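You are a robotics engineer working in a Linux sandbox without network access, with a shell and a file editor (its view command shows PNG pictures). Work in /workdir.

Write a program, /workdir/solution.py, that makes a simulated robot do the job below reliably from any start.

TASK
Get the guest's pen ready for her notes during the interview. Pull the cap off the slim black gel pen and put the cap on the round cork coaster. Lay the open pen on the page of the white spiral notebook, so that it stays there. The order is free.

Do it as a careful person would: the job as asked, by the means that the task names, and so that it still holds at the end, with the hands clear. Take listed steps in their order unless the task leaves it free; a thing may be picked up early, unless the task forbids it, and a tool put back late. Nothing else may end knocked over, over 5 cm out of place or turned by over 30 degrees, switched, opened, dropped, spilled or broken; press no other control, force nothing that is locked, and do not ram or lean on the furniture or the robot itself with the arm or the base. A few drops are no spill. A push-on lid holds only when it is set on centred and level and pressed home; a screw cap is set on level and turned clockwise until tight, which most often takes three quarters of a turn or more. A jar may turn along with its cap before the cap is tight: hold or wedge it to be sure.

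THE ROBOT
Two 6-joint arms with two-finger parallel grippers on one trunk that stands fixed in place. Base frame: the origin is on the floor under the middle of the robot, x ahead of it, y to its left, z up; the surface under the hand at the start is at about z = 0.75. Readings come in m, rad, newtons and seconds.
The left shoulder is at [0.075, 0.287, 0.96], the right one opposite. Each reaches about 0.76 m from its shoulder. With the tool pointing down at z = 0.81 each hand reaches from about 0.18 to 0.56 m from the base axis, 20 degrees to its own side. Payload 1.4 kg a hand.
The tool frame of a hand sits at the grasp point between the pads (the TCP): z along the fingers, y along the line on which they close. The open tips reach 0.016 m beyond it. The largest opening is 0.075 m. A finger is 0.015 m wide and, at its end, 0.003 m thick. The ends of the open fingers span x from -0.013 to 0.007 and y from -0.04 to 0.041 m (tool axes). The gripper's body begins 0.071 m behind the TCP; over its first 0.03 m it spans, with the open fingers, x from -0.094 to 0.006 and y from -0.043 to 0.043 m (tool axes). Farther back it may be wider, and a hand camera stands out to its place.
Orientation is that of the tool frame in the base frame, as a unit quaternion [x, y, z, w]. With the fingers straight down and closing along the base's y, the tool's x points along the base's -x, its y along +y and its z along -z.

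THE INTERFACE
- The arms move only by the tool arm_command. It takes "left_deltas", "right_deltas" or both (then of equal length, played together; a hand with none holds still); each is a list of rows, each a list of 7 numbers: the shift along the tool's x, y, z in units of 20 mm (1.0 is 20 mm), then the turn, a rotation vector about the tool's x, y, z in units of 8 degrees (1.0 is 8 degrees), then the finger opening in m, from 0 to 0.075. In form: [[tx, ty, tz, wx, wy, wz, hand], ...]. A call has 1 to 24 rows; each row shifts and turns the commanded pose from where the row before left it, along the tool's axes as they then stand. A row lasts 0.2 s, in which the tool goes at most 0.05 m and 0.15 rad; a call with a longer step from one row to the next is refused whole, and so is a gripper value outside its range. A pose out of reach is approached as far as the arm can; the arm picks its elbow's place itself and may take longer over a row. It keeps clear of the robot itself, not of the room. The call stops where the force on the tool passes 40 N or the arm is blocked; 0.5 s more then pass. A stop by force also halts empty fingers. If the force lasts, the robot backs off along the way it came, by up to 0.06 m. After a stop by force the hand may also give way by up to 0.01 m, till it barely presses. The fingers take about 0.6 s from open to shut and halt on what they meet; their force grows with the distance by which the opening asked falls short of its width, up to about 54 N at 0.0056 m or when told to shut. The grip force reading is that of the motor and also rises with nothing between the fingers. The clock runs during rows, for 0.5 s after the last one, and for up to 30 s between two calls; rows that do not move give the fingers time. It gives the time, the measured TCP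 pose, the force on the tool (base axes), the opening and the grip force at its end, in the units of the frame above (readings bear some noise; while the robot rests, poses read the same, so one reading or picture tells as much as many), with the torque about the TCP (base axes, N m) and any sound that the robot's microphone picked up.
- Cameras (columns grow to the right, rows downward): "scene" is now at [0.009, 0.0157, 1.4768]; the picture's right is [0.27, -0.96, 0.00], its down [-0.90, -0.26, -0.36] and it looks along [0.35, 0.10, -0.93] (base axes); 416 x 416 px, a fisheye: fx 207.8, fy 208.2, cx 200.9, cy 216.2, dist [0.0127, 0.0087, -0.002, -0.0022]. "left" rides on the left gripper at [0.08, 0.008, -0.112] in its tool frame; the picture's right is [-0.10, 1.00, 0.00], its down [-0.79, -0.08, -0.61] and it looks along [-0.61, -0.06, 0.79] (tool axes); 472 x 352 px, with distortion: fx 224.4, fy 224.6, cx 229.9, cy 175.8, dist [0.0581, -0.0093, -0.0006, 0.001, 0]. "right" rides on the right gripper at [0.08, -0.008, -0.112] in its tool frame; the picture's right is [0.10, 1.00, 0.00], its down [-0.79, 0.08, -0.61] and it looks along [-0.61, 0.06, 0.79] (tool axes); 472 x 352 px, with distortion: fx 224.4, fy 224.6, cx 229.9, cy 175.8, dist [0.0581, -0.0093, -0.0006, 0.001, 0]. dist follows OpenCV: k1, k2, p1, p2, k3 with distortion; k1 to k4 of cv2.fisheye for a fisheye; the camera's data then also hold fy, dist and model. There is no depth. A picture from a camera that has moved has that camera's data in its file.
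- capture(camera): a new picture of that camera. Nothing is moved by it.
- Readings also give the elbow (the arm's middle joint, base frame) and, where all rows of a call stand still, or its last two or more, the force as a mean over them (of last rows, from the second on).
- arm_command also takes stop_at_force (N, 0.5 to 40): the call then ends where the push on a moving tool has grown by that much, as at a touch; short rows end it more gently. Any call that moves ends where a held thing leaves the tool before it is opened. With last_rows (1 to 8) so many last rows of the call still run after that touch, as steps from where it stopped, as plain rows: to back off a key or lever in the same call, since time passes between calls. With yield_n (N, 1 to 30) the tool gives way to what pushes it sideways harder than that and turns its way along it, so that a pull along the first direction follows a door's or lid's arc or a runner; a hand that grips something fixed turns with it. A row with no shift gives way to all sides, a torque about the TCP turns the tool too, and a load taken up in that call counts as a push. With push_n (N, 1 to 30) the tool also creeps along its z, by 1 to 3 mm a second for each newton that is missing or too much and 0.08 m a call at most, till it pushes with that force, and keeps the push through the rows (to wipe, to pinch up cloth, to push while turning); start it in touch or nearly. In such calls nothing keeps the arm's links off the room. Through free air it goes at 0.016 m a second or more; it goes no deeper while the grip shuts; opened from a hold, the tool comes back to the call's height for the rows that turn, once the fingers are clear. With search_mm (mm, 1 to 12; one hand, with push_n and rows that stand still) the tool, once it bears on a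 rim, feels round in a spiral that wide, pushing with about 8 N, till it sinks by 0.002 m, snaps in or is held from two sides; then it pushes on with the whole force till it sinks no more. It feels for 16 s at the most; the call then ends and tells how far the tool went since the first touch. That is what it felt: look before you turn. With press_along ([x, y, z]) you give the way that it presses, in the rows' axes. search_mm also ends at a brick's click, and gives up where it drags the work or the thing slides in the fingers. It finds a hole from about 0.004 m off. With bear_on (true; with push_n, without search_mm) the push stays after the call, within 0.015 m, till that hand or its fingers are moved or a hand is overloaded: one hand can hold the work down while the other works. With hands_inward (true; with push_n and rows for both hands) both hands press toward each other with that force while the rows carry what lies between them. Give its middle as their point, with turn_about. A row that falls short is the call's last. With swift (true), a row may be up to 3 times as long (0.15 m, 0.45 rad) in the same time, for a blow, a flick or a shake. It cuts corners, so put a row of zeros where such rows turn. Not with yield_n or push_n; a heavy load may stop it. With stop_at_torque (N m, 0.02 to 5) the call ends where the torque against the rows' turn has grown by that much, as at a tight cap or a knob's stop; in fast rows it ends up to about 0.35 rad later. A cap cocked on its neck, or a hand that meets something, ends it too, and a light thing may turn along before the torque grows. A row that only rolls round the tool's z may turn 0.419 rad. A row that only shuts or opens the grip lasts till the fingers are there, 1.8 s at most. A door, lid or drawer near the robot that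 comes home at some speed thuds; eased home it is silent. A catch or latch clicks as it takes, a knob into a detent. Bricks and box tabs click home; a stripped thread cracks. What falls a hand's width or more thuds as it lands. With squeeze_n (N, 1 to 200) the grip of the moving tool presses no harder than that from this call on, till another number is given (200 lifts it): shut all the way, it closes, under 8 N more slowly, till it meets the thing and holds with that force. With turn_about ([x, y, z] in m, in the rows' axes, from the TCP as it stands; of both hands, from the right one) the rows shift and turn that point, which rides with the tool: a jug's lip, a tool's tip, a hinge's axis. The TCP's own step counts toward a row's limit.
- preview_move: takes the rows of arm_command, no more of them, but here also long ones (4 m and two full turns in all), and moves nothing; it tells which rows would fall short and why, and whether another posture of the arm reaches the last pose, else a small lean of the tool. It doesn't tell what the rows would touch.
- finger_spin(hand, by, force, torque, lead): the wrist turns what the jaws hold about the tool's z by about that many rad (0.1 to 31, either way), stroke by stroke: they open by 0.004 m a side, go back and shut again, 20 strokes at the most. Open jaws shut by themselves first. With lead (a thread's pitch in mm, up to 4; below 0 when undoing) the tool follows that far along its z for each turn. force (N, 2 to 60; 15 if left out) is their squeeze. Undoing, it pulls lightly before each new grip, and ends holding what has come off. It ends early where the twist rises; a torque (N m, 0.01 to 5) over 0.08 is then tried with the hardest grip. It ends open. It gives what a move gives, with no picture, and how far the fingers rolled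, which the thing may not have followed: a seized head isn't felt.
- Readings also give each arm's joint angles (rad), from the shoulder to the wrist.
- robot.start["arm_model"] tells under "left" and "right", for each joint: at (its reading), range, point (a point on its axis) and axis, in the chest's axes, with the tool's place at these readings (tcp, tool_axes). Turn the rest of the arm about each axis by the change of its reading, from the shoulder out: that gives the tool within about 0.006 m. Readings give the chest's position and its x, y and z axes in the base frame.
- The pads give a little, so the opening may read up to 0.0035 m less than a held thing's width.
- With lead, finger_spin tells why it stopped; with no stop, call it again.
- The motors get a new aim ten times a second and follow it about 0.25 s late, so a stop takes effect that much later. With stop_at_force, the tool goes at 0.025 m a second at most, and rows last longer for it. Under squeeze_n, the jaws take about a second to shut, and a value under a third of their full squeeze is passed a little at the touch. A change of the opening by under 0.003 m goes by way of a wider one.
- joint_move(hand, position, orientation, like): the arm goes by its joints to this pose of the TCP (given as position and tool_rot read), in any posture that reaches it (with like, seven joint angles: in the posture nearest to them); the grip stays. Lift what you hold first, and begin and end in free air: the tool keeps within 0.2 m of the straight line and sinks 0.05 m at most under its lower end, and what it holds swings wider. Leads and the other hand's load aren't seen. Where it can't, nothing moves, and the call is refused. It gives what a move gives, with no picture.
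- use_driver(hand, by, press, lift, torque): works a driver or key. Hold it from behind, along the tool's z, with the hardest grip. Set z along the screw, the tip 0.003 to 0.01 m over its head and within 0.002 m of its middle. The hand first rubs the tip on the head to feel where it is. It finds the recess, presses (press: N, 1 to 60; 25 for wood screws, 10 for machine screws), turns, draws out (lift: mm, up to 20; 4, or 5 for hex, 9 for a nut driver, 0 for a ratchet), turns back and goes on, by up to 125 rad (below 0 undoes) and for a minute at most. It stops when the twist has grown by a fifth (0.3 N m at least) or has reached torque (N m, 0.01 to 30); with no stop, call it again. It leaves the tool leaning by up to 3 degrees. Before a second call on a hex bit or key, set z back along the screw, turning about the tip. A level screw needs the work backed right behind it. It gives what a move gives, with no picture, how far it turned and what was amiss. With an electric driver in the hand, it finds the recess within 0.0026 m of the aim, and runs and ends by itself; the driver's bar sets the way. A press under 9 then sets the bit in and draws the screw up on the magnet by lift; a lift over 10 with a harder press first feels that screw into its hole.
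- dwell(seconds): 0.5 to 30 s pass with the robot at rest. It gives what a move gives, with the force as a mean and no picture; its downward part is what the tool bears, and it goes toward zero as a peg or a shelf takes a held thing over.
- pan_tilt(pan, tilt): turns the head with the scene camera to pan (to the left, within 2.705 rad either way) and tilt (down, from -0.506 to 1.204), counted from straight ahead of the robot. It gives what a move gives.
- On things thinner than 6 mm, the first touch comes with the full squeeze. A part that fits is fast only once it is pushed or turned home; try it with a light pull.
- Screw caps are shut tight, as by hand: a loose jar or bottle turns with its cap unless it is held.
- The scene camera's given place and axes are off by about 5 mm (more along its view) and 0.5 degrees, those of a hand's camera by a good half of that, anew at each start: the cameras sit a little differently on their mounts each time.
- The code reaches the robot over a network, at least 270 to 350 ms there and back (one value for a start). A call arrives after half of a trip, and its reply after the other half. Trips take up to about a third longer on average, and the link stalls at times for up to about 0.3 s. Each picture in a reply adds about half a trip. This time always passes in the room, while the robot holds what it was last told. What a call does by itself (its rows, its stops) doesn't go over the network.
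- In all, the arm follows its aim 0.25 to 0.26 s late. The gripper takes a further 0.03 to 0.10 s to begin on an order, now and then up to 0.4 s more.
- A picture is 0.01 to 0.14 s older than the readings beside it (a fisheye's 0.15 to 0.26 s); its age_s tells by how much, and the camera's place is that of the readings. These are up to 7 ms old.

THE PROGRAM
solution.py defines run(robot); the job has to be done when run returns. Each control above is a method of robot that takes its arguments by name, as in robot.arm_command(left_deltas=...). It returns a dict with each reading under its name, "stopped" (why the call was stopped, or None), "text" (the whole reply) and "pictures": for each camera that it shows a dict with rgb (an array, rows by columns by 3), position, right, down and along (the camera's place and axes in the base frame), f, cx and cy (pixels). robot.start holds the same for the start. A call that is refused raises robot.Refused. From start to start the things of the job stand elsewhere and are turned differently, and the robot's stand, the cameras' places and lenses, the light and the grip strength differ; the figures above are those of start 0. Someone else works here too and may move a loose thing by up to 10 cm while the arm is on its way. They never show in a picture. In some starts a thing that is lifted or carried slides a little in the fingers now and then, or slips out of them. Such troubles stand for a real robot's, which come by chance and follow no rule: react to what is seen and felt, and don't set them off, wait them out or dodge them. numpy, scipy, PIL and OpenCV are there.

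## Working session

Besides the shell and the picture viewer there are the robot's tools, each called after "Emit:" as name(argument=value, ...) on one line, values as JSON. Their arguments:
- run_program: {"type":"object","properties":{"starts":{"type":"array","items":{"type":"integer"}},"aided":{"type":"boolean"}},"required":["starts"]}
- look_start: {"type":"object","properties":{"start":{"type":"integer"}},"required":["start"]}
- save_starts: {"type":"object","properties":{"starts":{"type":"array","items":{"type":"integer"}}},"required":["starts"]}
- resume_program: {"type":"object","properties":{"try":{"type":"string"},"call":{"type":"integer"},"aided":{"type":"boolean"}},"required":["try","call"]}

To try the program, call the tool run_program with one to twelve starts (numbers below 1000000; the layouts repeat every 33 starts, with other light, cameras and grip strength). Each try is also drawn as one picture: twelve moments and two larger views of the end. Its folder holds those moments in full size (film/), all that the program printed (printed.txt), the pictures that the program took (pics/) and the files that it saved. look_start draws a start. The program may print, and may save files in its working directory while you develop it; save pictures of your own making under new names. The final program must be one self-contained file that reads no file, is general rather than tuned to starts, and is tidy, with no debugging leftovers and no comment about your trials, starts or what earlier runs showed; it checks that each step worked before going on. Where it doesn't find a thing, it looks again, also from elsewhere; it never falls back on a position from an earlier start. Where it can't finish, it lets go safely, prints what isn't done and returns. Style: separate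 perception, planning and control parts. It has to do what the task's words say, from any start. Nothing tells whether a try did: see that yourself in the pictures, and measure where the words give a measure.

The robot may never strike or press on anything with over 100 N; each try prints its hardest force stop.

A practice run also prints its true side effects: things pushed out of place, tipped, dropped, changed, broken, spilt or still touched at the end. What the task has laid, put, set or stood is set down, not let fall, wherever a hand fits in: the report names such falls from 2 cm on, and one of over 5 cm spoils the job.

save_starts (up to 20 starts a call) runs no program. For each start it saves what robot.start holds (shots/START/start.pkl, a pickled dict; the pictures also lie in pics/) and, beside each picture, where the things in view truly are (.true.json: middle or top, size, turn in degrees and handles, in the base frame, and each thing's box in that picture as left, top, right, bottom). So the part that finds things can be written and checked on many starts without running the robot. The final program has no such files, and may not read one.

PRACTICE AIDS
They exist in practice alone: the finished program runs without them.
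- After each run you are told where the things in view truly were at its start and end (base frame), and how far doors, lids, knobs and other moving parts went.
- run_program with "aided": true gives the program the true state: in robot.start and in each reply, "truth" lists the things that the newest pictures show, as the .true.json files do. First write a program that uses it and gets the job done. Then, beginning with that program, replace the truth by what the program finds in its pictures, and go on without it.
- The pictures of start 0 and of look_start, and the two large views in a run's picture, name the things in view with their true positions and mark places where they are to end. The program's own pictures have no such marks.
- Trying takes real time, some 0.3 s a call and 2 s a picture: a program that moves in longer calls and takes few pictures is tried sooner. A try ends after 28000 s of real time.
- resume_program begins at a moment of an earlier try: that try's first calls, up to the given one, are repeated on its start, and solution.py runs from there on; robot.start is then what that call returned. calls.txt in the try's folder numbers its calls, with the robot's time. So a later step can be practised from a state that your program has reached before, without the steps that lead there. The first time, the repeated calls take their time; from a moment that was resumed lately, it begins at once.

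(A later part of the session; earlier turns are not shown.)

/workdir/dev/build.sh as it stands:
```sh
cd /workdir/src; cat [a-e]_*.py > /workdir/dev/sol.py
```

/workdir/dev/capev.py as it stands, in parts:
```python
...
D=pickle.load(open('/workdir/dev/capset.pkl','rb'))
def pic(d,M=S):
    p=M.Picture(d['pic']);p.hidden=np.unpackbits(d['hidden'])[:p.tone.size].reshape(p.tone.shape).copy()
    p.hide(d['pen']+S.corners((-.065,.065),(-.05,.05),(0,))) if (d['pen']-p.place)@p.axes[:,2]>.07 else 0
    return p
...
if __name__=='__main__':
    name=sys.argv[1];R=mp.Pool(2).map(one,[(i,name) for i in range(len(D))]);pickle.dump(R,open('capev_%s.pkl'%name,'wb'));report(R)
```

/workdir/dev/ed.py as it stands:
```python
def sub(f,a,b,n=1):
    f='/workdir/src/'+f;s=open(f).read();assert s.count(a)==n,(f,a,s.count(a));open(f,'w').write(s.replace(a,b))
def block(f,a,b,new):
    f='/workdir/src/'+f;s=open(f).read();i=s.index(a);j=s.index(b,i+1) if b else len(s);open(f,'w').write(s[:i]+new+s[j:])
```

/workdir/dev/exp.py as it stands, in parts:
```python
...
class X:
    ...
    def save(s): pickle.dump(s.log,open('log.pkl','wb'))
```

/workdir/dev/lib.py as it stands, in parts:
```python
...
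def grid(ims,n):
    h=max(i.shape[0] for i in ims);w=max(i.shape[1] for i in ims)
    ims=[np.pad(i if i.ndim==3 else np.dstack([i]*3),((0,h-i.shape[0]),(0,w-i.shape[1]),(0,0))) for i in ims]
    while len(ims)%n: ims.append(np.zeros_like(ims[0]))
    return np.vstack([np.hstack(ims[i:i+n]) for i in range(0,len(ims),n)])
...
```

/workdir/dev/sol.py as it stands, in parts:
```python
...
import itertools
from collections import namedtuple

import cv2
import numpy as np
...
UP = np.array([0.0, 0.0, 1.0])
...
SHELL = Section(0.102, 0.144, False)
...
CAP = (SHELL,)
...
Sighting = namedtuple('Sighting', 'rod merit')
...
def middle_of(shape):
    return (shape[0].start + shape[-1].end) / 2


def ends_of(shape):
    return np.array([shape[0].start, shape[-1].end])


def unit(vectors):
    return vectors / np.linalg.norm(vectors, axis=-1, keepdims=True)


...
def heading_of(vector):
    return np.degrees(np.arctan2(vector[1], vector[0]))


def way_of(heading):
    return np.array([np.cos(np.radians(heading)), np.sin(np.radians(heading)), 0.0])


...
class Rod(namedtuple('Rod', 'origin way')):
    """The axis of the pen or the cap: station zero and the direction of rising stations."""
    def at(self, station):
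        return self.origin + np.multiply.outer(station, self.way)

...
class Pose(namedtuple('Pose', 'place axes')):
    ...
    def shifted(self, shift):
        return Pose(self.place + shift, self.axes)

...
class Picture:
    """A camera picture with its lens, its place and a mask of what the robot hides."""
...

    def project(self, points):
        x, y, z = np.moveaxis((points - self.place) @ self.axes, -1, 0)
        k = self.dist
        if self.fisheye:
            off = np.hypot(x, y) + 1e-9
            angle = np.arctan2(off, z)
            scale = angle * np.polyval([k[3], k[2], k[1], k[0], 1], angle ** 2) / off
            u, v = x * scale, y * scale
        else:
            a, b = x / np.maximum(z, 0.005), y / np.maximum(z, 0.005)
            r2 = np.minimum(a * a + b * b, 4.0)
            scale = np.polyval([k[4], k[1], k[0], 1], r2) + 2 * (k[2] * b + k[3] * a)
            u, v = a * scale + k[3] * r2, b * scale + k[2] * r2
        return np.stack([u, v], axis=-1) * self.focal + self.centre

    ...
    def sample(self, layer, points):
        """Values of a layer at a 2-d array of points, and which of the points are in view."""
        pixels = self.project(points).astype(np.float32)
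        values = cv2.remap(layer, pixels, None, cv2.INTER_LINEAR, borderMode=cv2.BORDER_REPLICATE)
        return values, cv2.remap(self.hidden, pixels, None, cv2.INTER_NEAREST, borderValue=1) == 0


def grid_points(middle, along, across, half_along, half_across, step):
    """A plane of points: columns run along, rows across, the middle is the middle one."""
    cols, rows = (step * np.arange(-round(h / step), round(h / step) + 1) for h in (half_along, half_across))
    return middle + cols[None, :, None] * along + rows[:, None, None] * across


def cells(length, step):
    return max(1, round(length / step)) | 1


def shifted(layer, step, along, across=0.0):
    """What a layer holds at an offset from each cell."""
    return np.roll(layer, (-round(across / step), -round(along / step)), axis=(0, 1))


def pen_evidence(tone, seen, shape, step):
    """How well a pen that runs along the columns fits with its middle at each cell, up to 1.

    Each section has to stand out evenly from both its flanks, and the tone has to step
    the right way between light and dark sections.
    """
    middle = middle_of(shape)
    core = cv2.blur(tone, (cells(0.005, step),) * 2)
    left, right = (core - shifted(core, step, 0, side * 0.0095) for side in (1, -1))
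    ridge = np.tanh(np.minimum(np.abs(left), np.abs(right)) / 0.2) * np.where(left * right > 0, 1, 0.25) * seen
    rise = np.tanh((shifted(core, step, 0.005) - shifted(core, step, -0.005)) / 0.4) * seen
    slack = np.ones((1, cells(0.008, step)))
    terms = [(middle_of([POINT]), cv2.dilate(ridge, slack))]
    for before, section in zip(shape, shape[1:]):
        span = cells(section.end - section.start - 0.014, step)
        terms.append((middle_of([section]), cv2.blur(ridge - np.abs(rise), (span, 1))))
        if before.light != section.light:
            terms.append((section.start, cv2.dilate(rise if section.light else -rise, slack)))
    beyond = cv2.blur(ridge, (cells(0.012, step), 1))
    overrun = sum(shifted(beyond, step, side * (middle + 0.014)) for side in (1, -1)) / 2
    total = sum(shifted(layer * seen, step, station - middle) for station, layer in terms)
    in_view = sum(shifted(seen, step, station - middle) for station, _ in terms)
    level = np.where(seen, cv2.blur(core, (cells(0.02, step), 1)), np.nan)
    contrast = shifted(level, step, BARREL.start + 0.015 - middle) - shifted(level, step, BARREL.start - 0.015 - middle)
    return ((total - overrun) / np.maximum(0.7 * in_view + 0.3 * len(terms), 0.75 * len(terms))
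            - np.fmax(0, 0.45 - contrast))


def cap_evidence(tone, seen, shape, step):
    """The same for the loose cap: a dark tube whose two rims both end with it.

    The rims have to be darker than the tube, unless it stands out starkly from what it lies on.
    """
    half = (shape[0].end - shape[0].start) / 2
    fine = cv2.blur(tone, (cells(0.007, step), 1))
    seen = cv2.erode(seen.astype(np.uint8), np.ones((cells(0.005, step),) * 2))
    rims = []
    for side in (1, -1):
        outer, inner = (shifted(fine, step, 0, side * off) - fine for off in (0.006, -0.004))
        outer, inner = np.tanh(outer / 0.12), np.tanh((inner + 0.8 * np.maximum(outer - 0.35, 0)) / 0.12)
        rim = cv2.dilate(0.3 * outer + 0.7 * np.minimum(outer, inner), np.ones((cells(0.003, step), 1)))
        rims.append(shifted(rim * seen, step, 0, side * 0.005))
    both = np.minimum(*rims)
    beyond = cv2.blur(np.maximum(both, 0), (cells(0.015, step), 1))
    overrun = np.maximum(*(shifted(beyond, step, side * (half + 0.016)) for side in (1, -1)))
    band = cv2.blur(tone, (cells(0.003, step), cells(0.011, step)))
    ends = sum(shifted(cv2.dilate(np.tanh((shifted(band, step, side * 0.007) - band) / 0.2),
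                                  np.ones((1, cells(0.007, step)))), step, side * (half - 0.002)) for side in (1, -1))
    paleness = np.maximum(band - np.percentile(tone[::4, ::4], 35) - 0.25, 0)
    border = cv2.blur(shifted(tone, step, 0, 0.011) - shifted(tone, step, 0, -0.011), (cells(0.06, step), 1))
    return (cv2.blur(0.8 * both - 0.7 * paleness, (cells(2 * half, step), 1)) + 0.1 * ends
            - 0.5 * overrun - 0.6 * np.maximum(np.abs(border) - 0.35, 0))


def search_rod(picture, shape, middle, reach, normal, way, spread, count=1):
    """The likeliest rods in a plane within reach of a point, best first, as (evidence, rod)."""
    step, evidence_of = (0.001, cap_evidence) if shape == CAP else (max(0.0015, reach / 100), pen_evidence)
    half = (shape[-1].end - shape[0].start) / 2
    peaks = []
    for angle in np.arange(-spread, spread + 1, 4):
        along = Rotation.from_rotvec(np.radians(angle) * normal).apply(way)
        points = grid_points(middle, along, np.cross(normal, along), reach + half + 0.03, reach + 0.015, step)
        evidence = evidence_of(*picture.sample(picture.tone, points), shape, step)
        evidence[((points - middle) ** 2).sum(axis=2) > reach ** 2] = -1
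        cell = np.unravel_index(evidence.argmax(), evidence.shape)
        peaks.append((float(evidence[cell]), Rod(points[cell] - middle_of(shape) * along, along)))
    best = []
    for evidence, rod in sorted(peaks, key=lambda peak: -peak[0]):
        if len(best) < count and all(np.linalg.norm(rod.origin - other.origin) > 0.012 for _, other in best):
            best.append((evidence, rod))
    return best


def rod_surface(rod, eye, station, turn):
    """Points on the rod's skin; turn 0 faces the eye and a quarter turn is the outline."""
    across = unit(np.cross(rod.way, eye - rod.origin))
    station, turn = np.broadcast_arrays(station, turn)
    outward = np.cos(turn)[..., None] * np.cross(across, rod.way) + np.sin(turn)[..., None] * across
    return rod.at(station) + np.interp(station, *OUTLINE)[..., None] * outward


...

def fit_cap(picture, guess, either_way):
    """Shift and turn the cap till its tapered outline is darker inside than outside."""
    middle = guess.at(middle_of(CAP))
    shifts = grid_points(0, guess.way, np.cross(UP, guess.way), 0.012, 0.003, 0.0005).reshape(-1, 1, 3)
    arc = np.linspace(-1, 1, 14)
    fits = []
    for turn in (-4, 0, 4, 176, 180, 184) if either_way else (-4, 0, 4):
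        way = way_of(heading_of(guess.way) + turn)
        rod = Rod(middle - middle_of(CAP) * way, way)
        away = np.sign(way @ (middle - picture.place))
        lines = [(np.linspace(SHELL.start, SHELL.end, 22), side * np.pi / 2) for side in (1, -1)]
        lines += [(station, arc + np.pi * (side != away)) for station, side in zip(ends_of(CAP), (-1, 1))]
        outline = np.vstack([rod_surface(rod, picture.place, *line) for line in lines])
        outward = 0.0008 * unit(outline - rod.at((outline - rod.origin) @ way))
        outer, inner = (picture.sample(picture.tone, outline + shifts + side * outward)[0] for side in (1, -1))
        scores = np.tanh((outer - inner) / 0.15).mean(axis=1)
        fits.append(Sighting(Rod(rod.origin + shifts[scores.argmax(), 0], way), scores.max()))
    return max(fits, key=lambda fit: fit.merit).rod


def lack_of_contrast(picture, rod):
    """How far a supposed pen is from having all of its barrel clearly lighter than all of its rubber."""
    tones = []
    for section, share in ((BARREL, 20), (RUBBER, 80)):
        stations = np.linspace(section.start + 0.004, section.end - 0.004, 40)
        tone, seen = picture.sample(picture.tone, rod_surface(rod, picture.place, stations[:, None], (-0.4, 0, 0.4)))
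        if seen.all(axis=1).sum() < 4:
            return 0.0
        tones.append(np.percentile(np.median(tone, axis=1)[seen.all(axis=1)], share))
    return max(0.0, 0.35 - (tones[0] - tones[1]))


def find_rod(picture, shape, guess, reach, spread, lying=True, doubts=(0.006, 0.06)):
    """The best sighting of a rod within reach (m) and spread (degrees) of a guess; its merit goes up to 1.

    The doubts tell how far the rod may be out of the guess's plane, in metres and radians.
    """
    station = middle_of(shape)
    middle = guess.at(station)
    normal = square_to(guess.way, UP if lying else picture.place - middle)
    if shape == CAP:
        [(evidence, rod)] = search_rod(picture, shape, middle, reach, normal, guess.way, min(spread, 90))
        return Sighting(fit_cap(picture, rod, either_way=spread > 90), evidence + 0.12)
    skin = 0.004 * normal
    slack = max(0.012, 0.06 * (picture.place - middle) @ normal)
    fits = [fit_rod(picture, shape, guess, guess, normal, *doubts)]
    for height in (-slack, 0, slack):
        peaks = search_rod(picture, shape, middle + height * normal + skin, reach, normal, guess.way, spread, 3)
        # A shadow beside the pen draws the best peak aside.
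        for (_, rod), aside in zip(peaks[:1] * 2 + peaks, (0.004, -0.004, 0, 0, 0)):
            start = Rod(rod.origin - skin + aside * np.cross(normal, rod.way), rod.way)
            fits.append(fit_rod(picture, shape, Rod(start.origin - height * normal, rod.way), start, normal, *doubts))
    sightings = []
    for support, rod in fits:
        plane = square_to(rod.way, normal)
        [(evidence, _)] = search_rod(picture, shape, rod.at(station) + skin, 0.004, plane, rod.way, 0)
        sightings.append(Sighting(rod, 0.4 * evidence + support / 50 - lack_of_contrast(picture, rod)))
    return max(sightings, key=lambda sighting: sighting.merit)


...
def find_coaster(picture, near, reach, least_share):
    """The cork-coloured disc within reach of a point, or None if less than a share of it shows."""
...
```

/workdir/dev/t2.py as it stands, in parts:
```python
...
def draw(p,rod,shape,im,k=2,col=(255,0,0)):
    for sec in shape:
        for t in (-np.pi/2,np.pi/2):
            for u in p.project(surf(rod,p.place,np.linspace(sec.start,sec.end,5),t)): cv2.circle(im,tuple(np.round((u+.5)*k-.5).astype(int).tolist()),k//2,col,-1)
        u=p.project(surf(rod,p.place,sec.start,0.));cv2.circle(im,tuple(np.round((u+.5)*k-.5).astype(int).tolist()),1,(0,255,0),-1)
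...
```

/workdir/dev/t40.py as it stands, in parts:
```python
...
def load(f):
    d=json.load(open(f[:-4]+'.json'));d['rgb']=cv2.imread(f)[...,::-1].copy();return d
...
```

View /workdir/m.png

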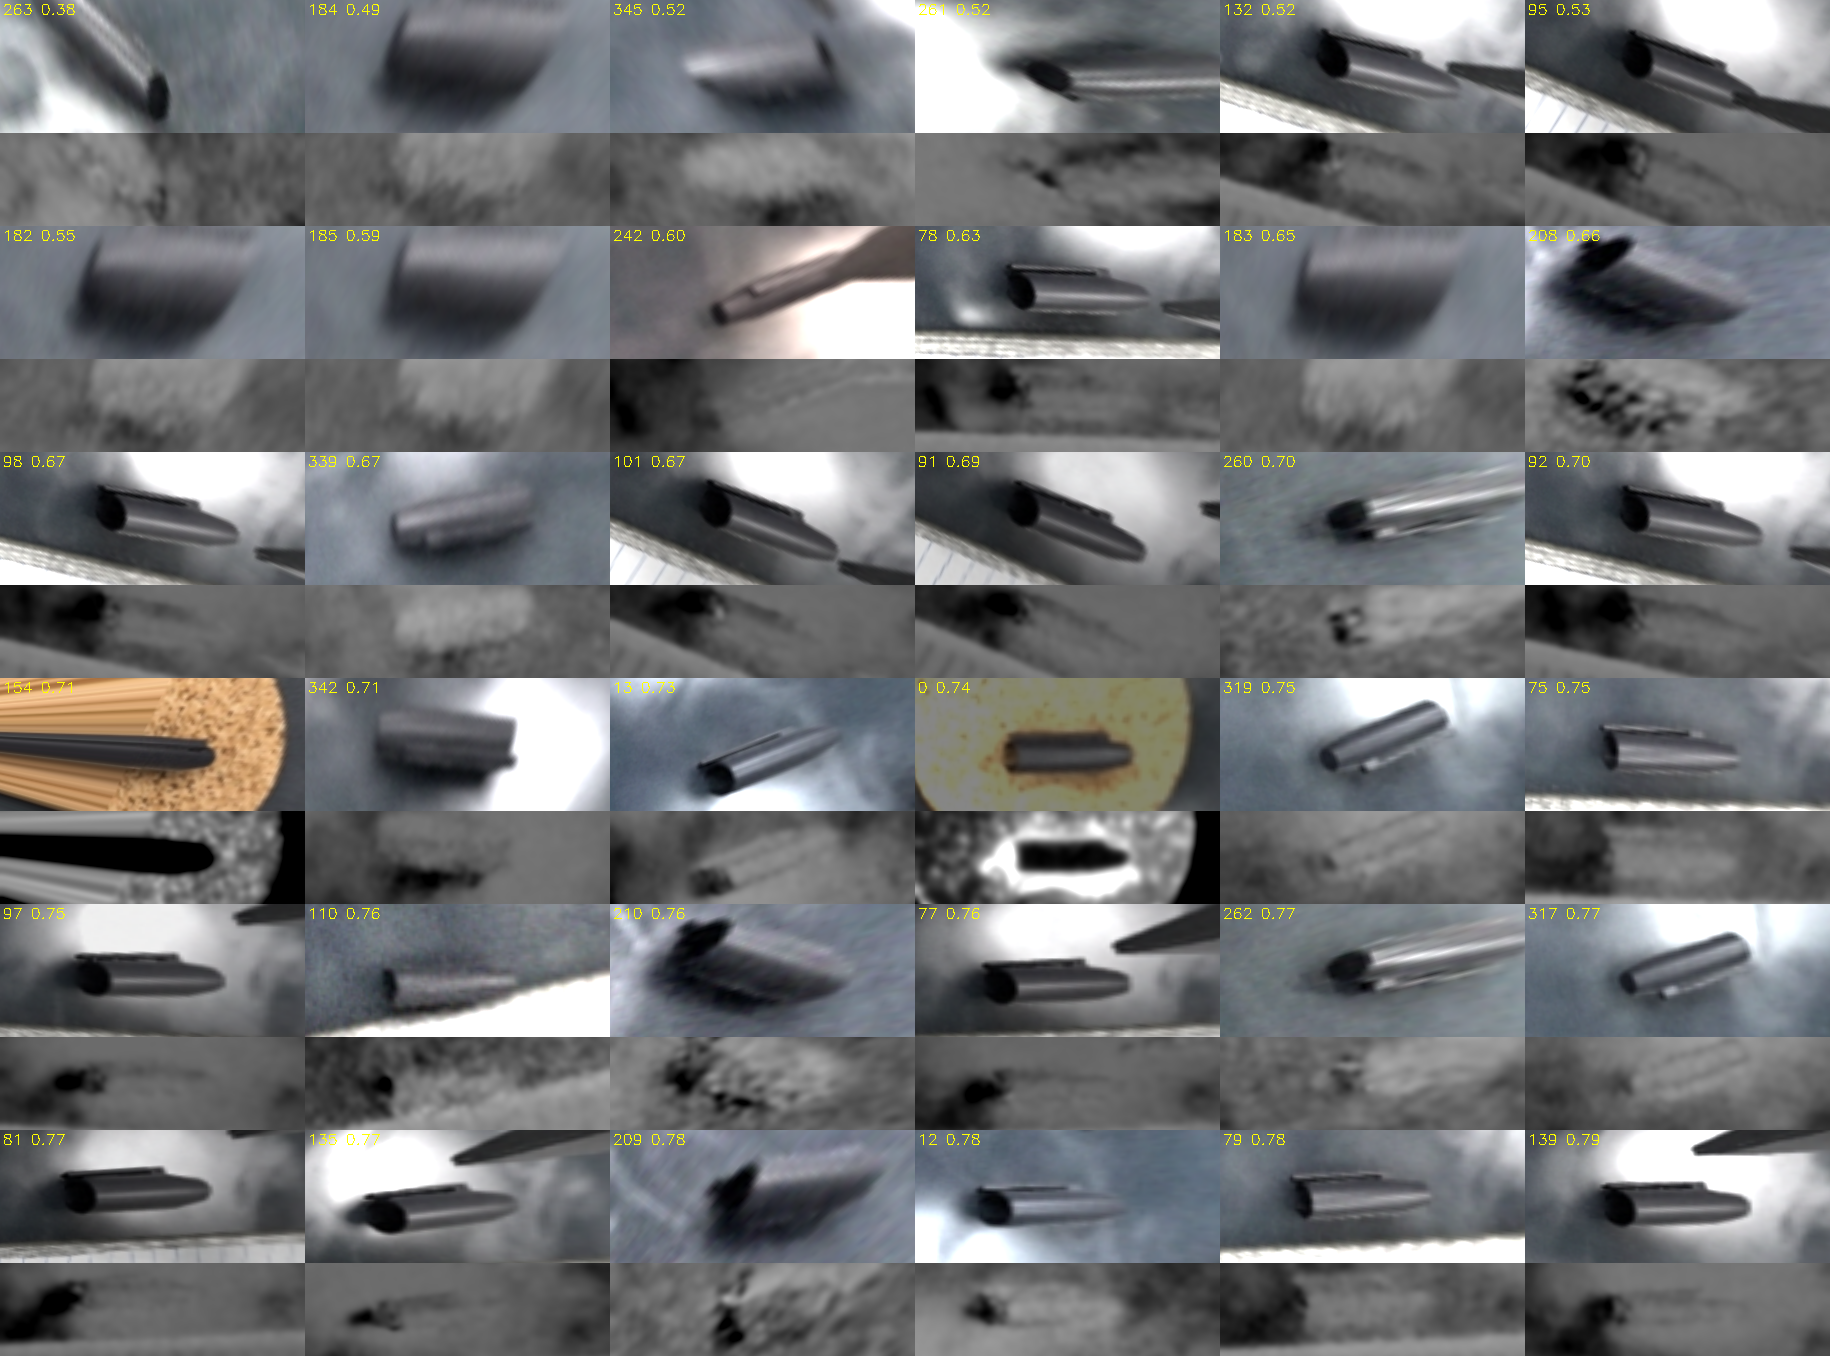

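```bash
cd /workdir/dev; cat > p43.py <<'E'
from ed import *
sub('a_head.py','from collections import namedtuple\n','from collections import namedtuple\nfrom functools import cached_property\n')
sub('b_perc.py','''    def project(self, points):''','''    @cached_property
    def tint(self):
        """How far each pixel's hue is from that of the masked hand, which is grey in any light."""
        red, green, _ = cv2.split(np.log(cv2.GaussianBlur(self.rgb, (0, 0), 1.0) + 8.0))
        hue = red - green
        return np.minimum(np.abs(hue - np.median(hue[self.hidden > 0])), 0.15)

    def project(self, points):''')
sub('b_rod.py','def pen_evidence(tone, seen, shape, step):','def pen_evidence(picture, points, shape, step):')
sub('b_rod.py','''    middle = middle_of(shape)
    core = cv2.blur(tone, (cells(0.005, step),) * 2)''','''    middle = middle_of(shape)
    tone, seen = picture.sample(picture.tone, points)
    core = cv2.blur(tone, (cells(0.005, step),) * 2)''')
block('b_rod.py','def cap_evidence(','def search_rod(','''def cap_evidence(picture, points, shape, step):
    """The same for the loose cap: a tube with dark rims and ends, greyer than what is round it.

    Its rims have to be darker than the tube, unless it stands out starkly. A shadow along the
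    border of something else is told from it by its unlike flanks.
    """
    half = (shape[0].end - shape[0].start) / 2
    tone, seen = picture.sample(picture.tone, points)
    seen = cv2.erode(seen.astype(np.uint8), np.ones((cells(0.005, step),) * 2))
    tint = cv2.blur(picture.sample(picture.tint, points)[0], (cells(0.009, step),) * 2)
    fine = cv2.blur(tone, (cells(0.007, step), 1))
    band = cv2.blur(tone, (cells(0.003, step), cells(0.011, step)))
    rims = ends = 0
    for side in (1, -1):
        outer, inner = (shifted(fine, step, 0, side * off) - fine for off in (0.006, -0.004))
        outer, inner = np.tanh(outer / 0.12), np.tanh((inner + 0.8 * np.maximum(outer - 0.35, 0)) / 0.12)
        rim = cv2.dilate(0.3 * outer + 0.7 * np.minimum(outer, inner), np.ones((cells(0.003, step), 1)))
        rims += shifted(rim * seen, step, 0, side * 0.005)
        darker = cv2.dilate(np.tanh((shifted(band, step, side * 0.007) - band) / 0.2), np.ones((1, cells(0.007, step))))
        greyer = shifted(tint, step, side * (half + 0.012)) - cv2.blur(tint, (cells(0.025, step), 1))
        ends += 0.235 * shifted(darker, step, side * (half - 0.002)) + 0.14 * np.tanh(greyer / 0.04) * seen
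    greyer = np.minimum(*(shifted(tint, step, 0, side * 0.014) for side in (1, -1))) - tint
    lines = np.tanh(np.abs(shifted(fine, step, 0, 0.001) - shifted(fine, step, 0, -0.001)) / 0.25) * seen
    paleness = np.maximum(band - np.percentile(tone[::4, ::4], 35) - 0.25, 0)
    tube = (0.155 * rims + 0.18 * cv2.dilate(lines, np.ones((cells(0.019, step), 1)))
            + 0.2 * np.tanh(greyer / 0.04) * seen - 1.5 * tint - 0.15 * paleness)
    border = cv2.blur(shifted(tone, step, 0, 0.011) - shifted(tone, step, 0, -0.011), (cells(0.06, step), 1))
    return cv2.blur(tube, (cells(2 * half, step), 1)) + ends - 0.22 * np.maximum(np.abs(border) - 0.35, 0) - 0.29


''')
sub('b_rod.py','evidence + 0.12)','evidence)')
block('b_rod.py','def fit_cap(','def lack_of_contrast(','''def fit_cap(picture, guess, either_way):
    """Shift and turn the cap till its tapered outline is darker and greyer inside than outside."""
    middle = guess.at(middle_of(CAP))
    shade = picture.tone + TW * picture.tint
    arc = np.linspace(-1, 1, 14)
    fits = []
    for flip, turn in itertools.product((0, 180) if either_way else (0,), range(-TR, TR + 1, 4)):
        way = way_of(heading_of(guess.way) + flip + turn)
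        rod = Rod(middle - middle_of(CAP) * way, way)
        away = np.sign(way @ (middle - picture.place))
        lines = [(np.linspace(SHELL.start, SHELL.end, 22), side * np.pi / 2) for side in (1, -1)]
        lines += [(station, arc + np.pi * (side != away)) for station, side in zip(ends_of(CAP), (-1, 1))]
        outline = np.vstack([rod_surface(rod, picture.place, *line) for line in lines])
        outward = 0.0008 * unit(outline - rod.at((outline - rod.origin) @ way))
        shifts = grid_points(0, way, np.cross(UP, way), 0.012, 0.004, 0.0005).reshape(-1, 1, 3)
        outer, inner = (picture.sample(shade, outline + shifts + side * outward)[0] for side in (1, -1))
        scores = np.tanh((outer - inner) / 0.15).mean(axis=1)
        fits.append(Sighting(Rod(rod.origin + shifts[scores.argmax(), 0], way), scores.max()))
    return max(fits, key=lambda fit: fit.merit).rod


'''.replace('TW','4').replace('range(-TR, TR + 1, 4)','range(-20, 21, 4)'))
E
python p43.py; sh build.sh; awk 'length>120' sol.py; sed -i 's/^    p.hide(d\[.pen.\]/    getattr(p,"tint",0);p.hide(d["pen"]/' capev.py; time python capev.py sol; cat > t49.py <<'E'
from capev import *
for n in sys.argv[1:]:
    R=pickle.load(open('capev_%s.pkl'%n,'rb'))
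    err=np.array([abs((S.heading_of(r['rod'][1])-d['yaw'])%180-90) for d,r in zip(D,R)]);s=np.array([r['v'] and r['dist']<.3 for r in R])
    print(n,np.percentile(err[s],[50,75,90,95,98]).round(),'false wins',sum(r['fm']>r['m'] for r in R if r['v']),'false>.56',sum(r['fm']>.56 for r in R))
ims=[]
for i in list(np.argsort(-err*s)[:24])+list(np.random.default_rng(0).choice(np.where(s)[0],24)):
    d,r=D[i],R[i];p=pic(d);rod=S.Rod(*r['rod']);k=3;im=d['pic']['rgb'];u=np.round(p.project(rod.at(.123))).astype(int)
    im=cv2.resize(np.clip(im*1.8,0,255).astype(np.uint8),None,fx=k,fy=k,interpolation=cv2.INTER_CUBIC);draw(p,rod,S.CAP,im,k)
    im=np.pad(im,((200,200),(200,200),(0,0)))[u[1]*k+90:u[1]*k+310,u[0]*k+90:u[0]*k+310].copy();cv2.putText(im,'%d %.2f %d'%(i,r['m'],err[i]),(2,14),0,.5,(255,255,0));ims.append(im)
save(grid(ims,8),'/workdir/m.png')
E
python t49.py sol_v8 sol
```

```text
sol_v8 [ 2.  6. 12. 65. 86.] false wins 28 false>.56 46multiprocessing.pool.RemoteTraceback: 
"""
Traceback (most recent call last):
  File "/workdir/dev/capev.py", line 13, in one
    r,m=M.find_rod(p,M.CAP,M.Rod(c-.123*S.way_of(0),S.way_of(0)),.02+.08*dist,180);v=inview(d,p)
        ~~~~~~~~~~^^^^^^^^^^^^^^^^^^^^^^^^^^^^^^^^^^^^^^^^^^^^^^^^^^^^^^^^^^^^^^^^
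  File "/workdir/dev/sol.py", line 392, in find_rod
    [(evidence, rod)] = search_rod(picture, shape, middle, reach, normal, guess.way, min(spread, 90))
                        ~~~~~~~~~~^^^^^^^^^^^^^^^^^^^^^^^^^^^^^^^^^^^^^^^^^^^^^^^^^^^^^^^^^^^^^^^^^^^
  File "/workdir/dev/sol.py", line 275, in search_rod
    evidence = evidence_of(*picture.sample(picture.tone, points), shape, step)
  File "/workdir/dev/sol.py", line 244, in cap_evidence
    tone, seen = picture.sample(picture.tone, points)
                 ^^^^^^^^^^^^^^
AttributeError: 'numpy.ndarray' object has no attribute 'sample'
"""

The above exception was the direct cause of the following exception:

Traceback (most recent call last):
  File "/workdir/dev/capev.py", line 23, in <module>
    name=sys.argv[1];R=mp.Pool(2).map(one,[(i,name) for i in range(len(D))]);pickle.dump(R,open('capev_%s.pkl'%name,'wb'));report(R)
                       ~~~~~~~~~~~~~~^^^^^^^^^^^^^^^^^^^^^^^^^^^^^^^^^^^^^^^
AttributeError: 'numpy.ndarray' object has no attribute 'sample'

real	0m0.495s
user	0m0.592s
sys	0m0.155s
Traceback (most recent call last):
  File "/workdir/dev/t49.py", line 3, in <module>
    R=pickle.load(open('capev_%s.pkl'%n,'rb'))
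                  ~~~~^^^^^^^^^^^^^^^^^^^^^^^
FileNotFoundError: [Errno 2] No such file or directory: 'capev_sol.pkl'
```

View /workdir/m.png

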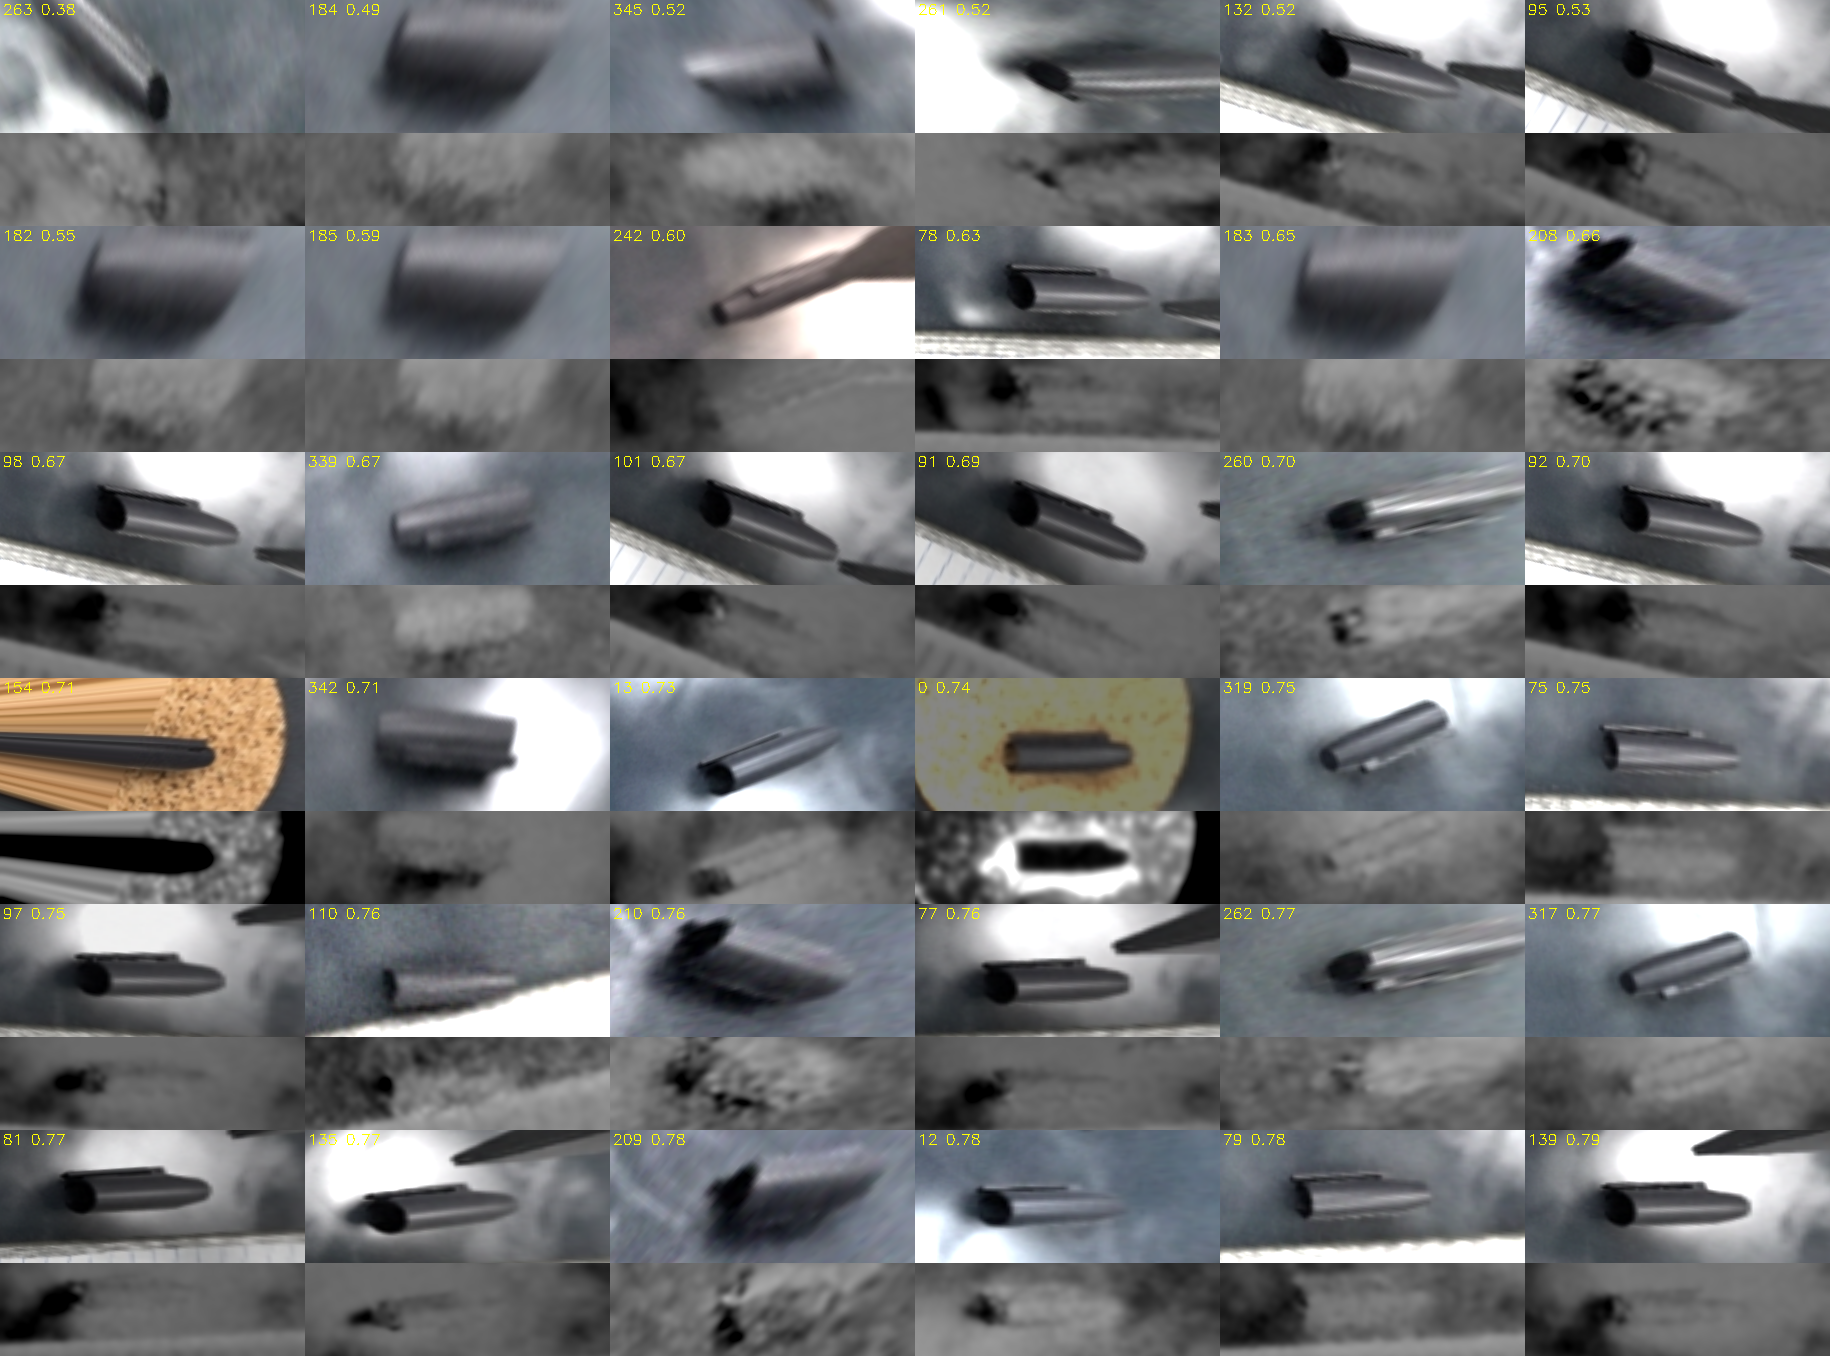

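```bash
cd /workdir/dev; python - <<'E'
from ed import *
sub('b_rod.py','evidence_of(*picture.sample(picture.tone, points), shape, step)','evidence_of(picture, points, shape, step)')
E
sh build.sh; time python capev.py sol; python t49.py sol_v8 sol
```

```text
table near 217 [0.29 0.53 0.55 0.59 0.66 0.72] >.56: 0.94 >.47: 0.99
table far 28 [0.33 0.41 0.5  0.54 0.61 0.72] >.56: 0.86 >.47: 0.96
other 65 [0.31 0.39 0.63 0.73 0.83 0.98] >.56: 0.95 >.47: 0.97
false near 299 [0.34 0.44 0.48 0.5  0.6 ]
false far 54 [0.24 0.33 0.35 0.36 0.38]
sol_v8 [ 2.  6. 12. 65. 86.] false wins 28 false>.56 46
sol [ 2.  4.  7. 10. 14.] false wins 0 false>.56 1
real	4m10.432s
user	6m36.283s
sys	1m36.507s
```

View /workdir/m.png

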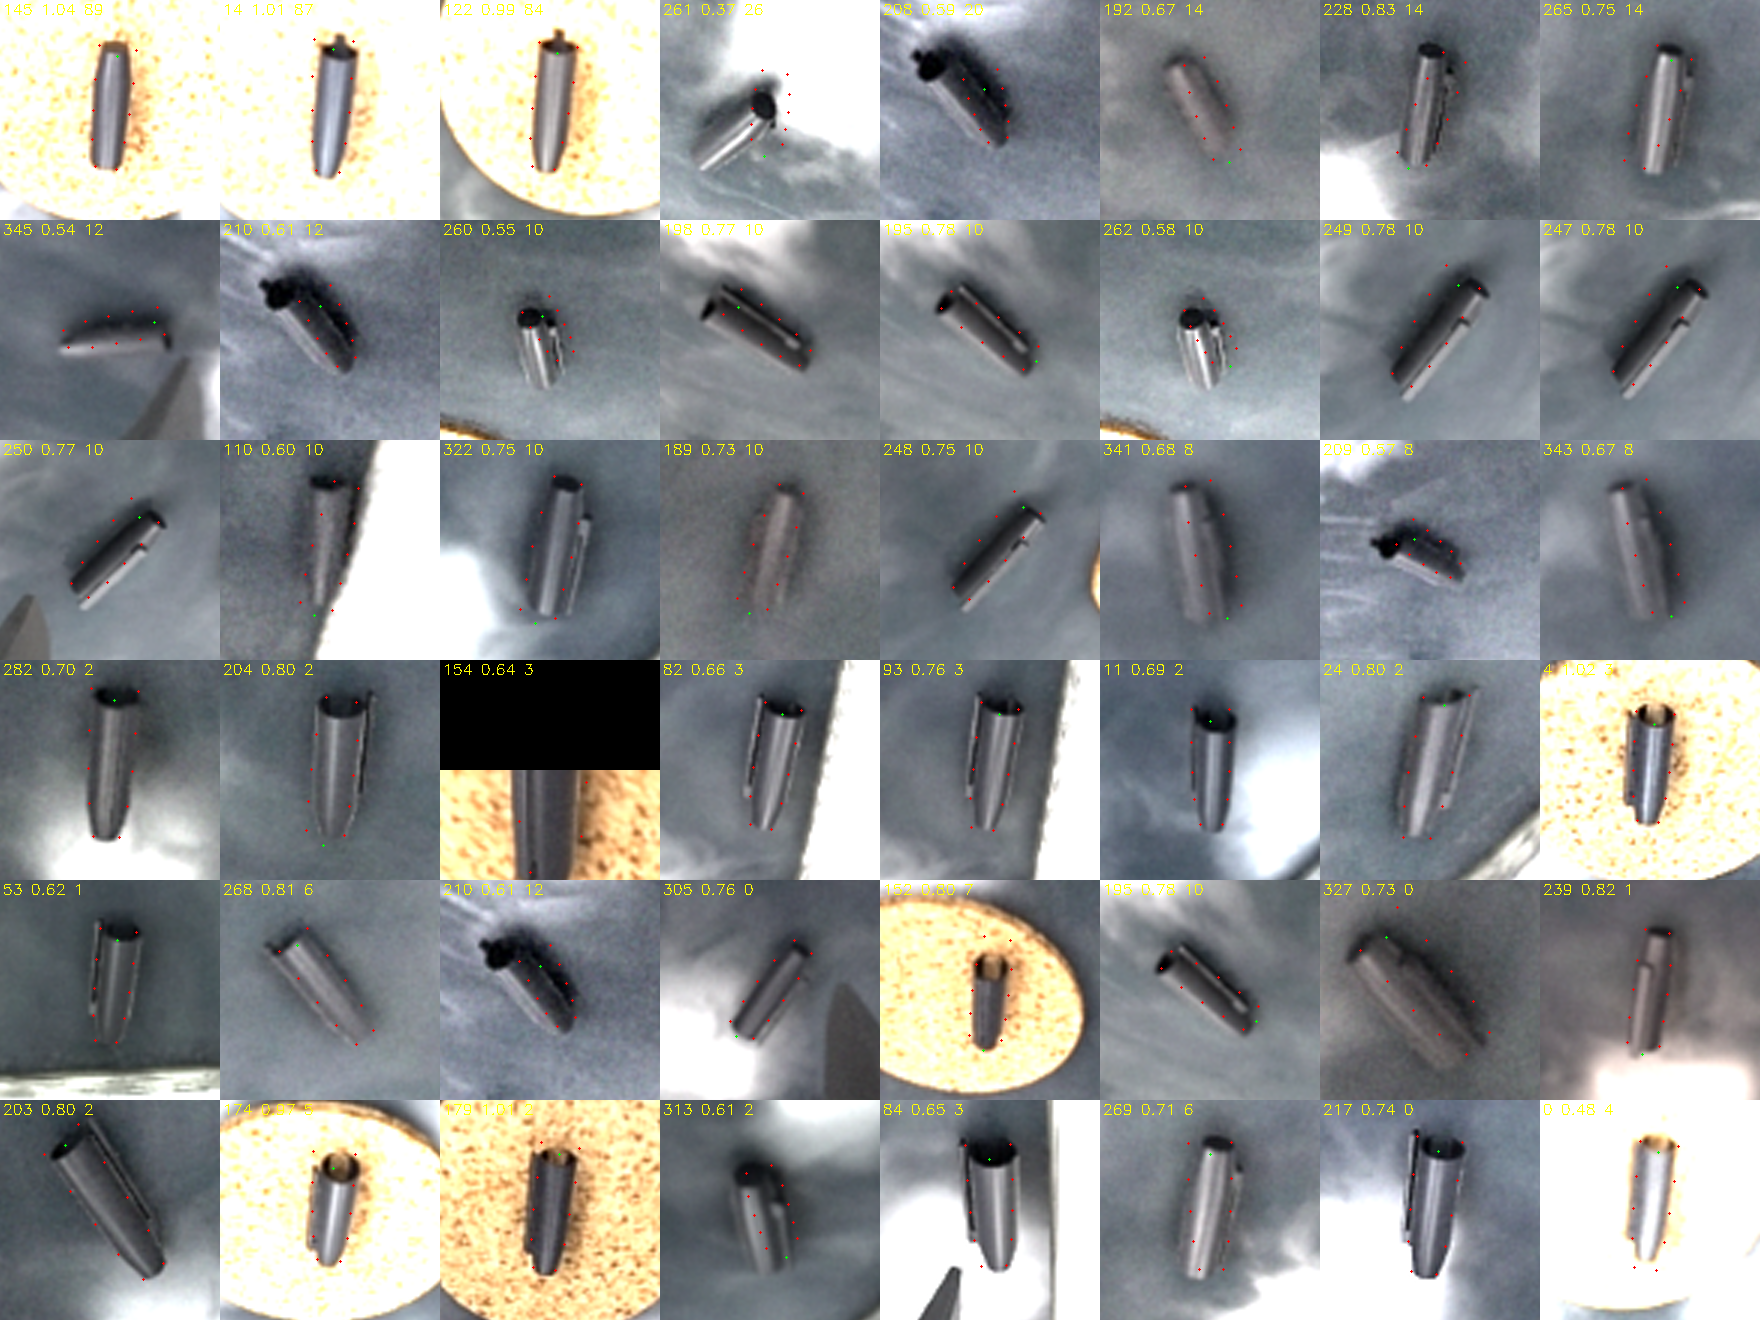

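```bash
cd /workdir/dev; python - <<'E'
from capev import *
R=pickle.load(open('capev_sol.pkl','rb'));O=pickle.load(open('capev_sol_v8.pkl','rb'))
for i,(d,r,o) in enumerate(zip(D,R,O)):
    if (r['v'] and r['m']<.56) or (o['m']>.56 and r['m']<.5) or r['fm']>.52: print(i,d['run'],d['n'],d['cam'],d['tag'],r['v'],'%.2f old %.2f false %.2f dist %.2f'%(r['m'],o['m'],r['fm'],r['dist']),d['c'])
E
```

```text
0 011_start10 61 right inspect True 0.48 old 0.99 false 0.35 dist 0.23 [ 0.528 -0.311  0.762]
12 012_start22 69 right follow True 0.56 old 0.84 false 0.36 dist 0.21 [ 0.593 -0.154  0.755]
78 014_start35 77 right follow True 0.56 old 0.88 false 0.32 dist 0.17 [ 0.597 -0.161  0.755]
95 014_start35 143 right follow True 0.54 old 0.57 false 0.31 dist 0.18 [ 0.597 -0.16   0.755]
132 016_start35 84 right follow True 0.53 old 0.55 false 0.28 dist 0.18 [ 0.593 -0.163  0.755]
153 018_start29 75 right inspect True 0.83 old 0.59 false 0.60 dist 0.19 [ 0.677 -0.2    0.763]
160 018_start29 95 right guesses True 0.31 old 0.32 false 0.25 dist 0.62 [ 0.677 -0.2    0.763]
165 018_start29 107 right inspect True 0.36 old 0.48 false 0.25 dist 0.57 [ 0.677 -0.2    0.763]
172 019_start21 62 right inspect True 0.98 old 1.00 false 0.54 dist 0.23 [ 0.681 -0.392  0.762]
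182 030_start194 64 left  True 0.53 old 0.36 false 0.16 dist 0.22 [ 0.583 -0.159  0.756]
184 030_start194 70 left  True 0.48 old 0.32 false 0.16 dist 0.22 [ 0.583 -0.159  0.756]
185 030_start194 73 left  True 0.53 old 0.30 false 0.16 dist 0.25 [ 0.583 -0.159  0.756]
190 030_start194 87 right  True 0.72 old 0.49 false 0.53 dist 0.23 [ 0.583 -0.159  0.756]
242 030_start503 90 right  True 0.51 old 0.36 false 0.43 dist 0.23 [ 0.541 -0.149  0.757]
260 030_start505 109 left  True 0.55 old 0.43 false 0.15 dist 0.23 [ 0.526 -0.172  0.755]
261 030_start505 112 left  True 0.37 old 0.46 false 0.21 dist 0.20 [ 0.526 -0.172  0.755]
263 030_start505 118 left  True 0.29 old 0.37 false 0.24 dist 0.24 [ 0.526 -0.172  0.755]
285 030_start506 99 right  True 0.55 old 0.49 false 0.23 dist 0.41 [ 0.532 -0.233  0.757]
335 029_start194 118 right  True 0.48 old 0.27 false 0.09 dist 0.56 [ 0.545 -0.063  0.756]
336 029_start194 121 right  True 0.52 old 0.38 false 0.36 dist 0.52 [ 0.545 -0.063  0.756]
342 029_start194 140 left  True 0.54 old 0.55 false 0.21 dist 0.19 [ 0.545 -0.063  0.756]
345 029_start194 149 left  True 0.54 old 0.32 false 0.31 dist 0.28 [ 0.545 -0.063  0.756]
349 029_start194 162 left  True 0.33 old 0.29 false 0.23 dist 0.47 [ 0.545 -0.063  0.756]
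```

```bash
cd /workdir/dev; cp sol.py sol_t1.py; python - <<'E'
from ed import *
block('b_perc.py','    @cached_property','    def project(','''    @cached_property
    def tint(self):
        """How far each pixel's hue is from the grey of the masked hand. Overexposed cork shows as yellow."""
        red, green, blue = cv2.split(np.log(cv2.GaussianBlur(self.rgb, (0, 0), 1.0) + 8.0))
        redness, yellowness = (hue - np.median(hue[self.hidden > 0]) for hue in (red - green, red - blue))
        return np.clip(yellowness - 0.1, np.abs(redness), 0.15)

''')
E
sh build.sh; cat > t50.py <<'E'
from capev import *
from t40 import load
import sol_v8 as O, sol_t1 as T1,os
mask=[d for d in D if d['run']=='030_start194' and d['cam']=='right'][0]['hidden']
def one(d):
    f=sorted(glob.glob(d+'/pics/*_right.png'))[-1];x=load(f);out=[]
    for M in (O,T1,S):
        p=M.Picture(x);p.hidden=np.unpackbits(mask)[:p.tone.size].reshape(p.tone.shape).copy()
        if M is O:
            r=p.axes@np.array([0,-.35,1]);c=O.find_coaster(p,p.place+r*(.756-p.place[2])/r[2],.13,.12)
            c=p.place+r*(.756-p.place[2])/r[2] if c is None else c.middle
        r,m=M.find_rod(p,M.CAP,M.Rod(c+.006*S.UP-.123*S.way_of(-25),S.way_of(-25)),.06,40);out+=[m];last=r.at(.123)
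        if M is O: first=last
    return out+[np.linalg.norm(first-last)]
if __name__=='__main__':
    ds=[d for d in sorted(glob.glob('/workdir/runs/0[12]*')) if not os.path.exists(d+'/log.pkl') and 'Done.' in open(d+'/printed.txt').read()]
    A=np.array(mp.Pool(2).map(one,ds));print(len(A));print(np.percentile(A,[0,5,25,50,95,100],axis=0).T)
    for d,a in zip(ds,A):
        if a[2]<.7 or a[3]>.006: print(d[14:],a)
E
python t50.py; python capev.py sol; python t49.py sol
```

```text
71
[[0.476 0.93  1.003 1.052 1.114 1.12 ]
 [0.471 0.894 0.968 0.996 1.042 1.067]
 [0.592 0.93  0.983 1.    1.042 1.066]
 [0.    0.    0.    0.    0.003 0.047]]
015_start100 [1.116 0.592 0.592 0.   ]
023_start792029 [0.476 0.605 0.604 0.047]
table near 217 [0.29 0.53 0.55 0.59 0.66 0.72] >.56: 0.94 >.47: 0.99
table far 28 [0.33 0.41 0.5  0.54 0.61 0.72] >.56: 0.86 >.47: 0.96
other 65 [0.31 0.44 0.64 0.78 0.84 0.98] >.56: 0.97 >.47: 0.97
false near 299 [0.34 0.44 0.48 0.5  0.6 ]
false far 54 [0.25 0.33 0.36 0.36 0.38]
sol [ 2.  4.  7. 10. 14.] false wins 0 false>.56 1
```

```bash
cd /workdir/dev; python - <<'E'
from t50 import *
ims=[]
for d in ('015_start100','023_start792029'):
    x=load(sorted(glob.glob('/workdir/runs/'+d+'/pics/*_right.png'))[-1]);p=S.Picture(x);p.hidden=np.unpackbits(mask)[:p.tone.size].reshape(p.tone.shape).copy()
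    ims+=[x['rgb'],np.repeat((p.tint*1700).astype(np.uint8)[...,None],3,2)]
save(grid(ims,4),'/workdir/m.png')
E
```

```text
(no output)
```

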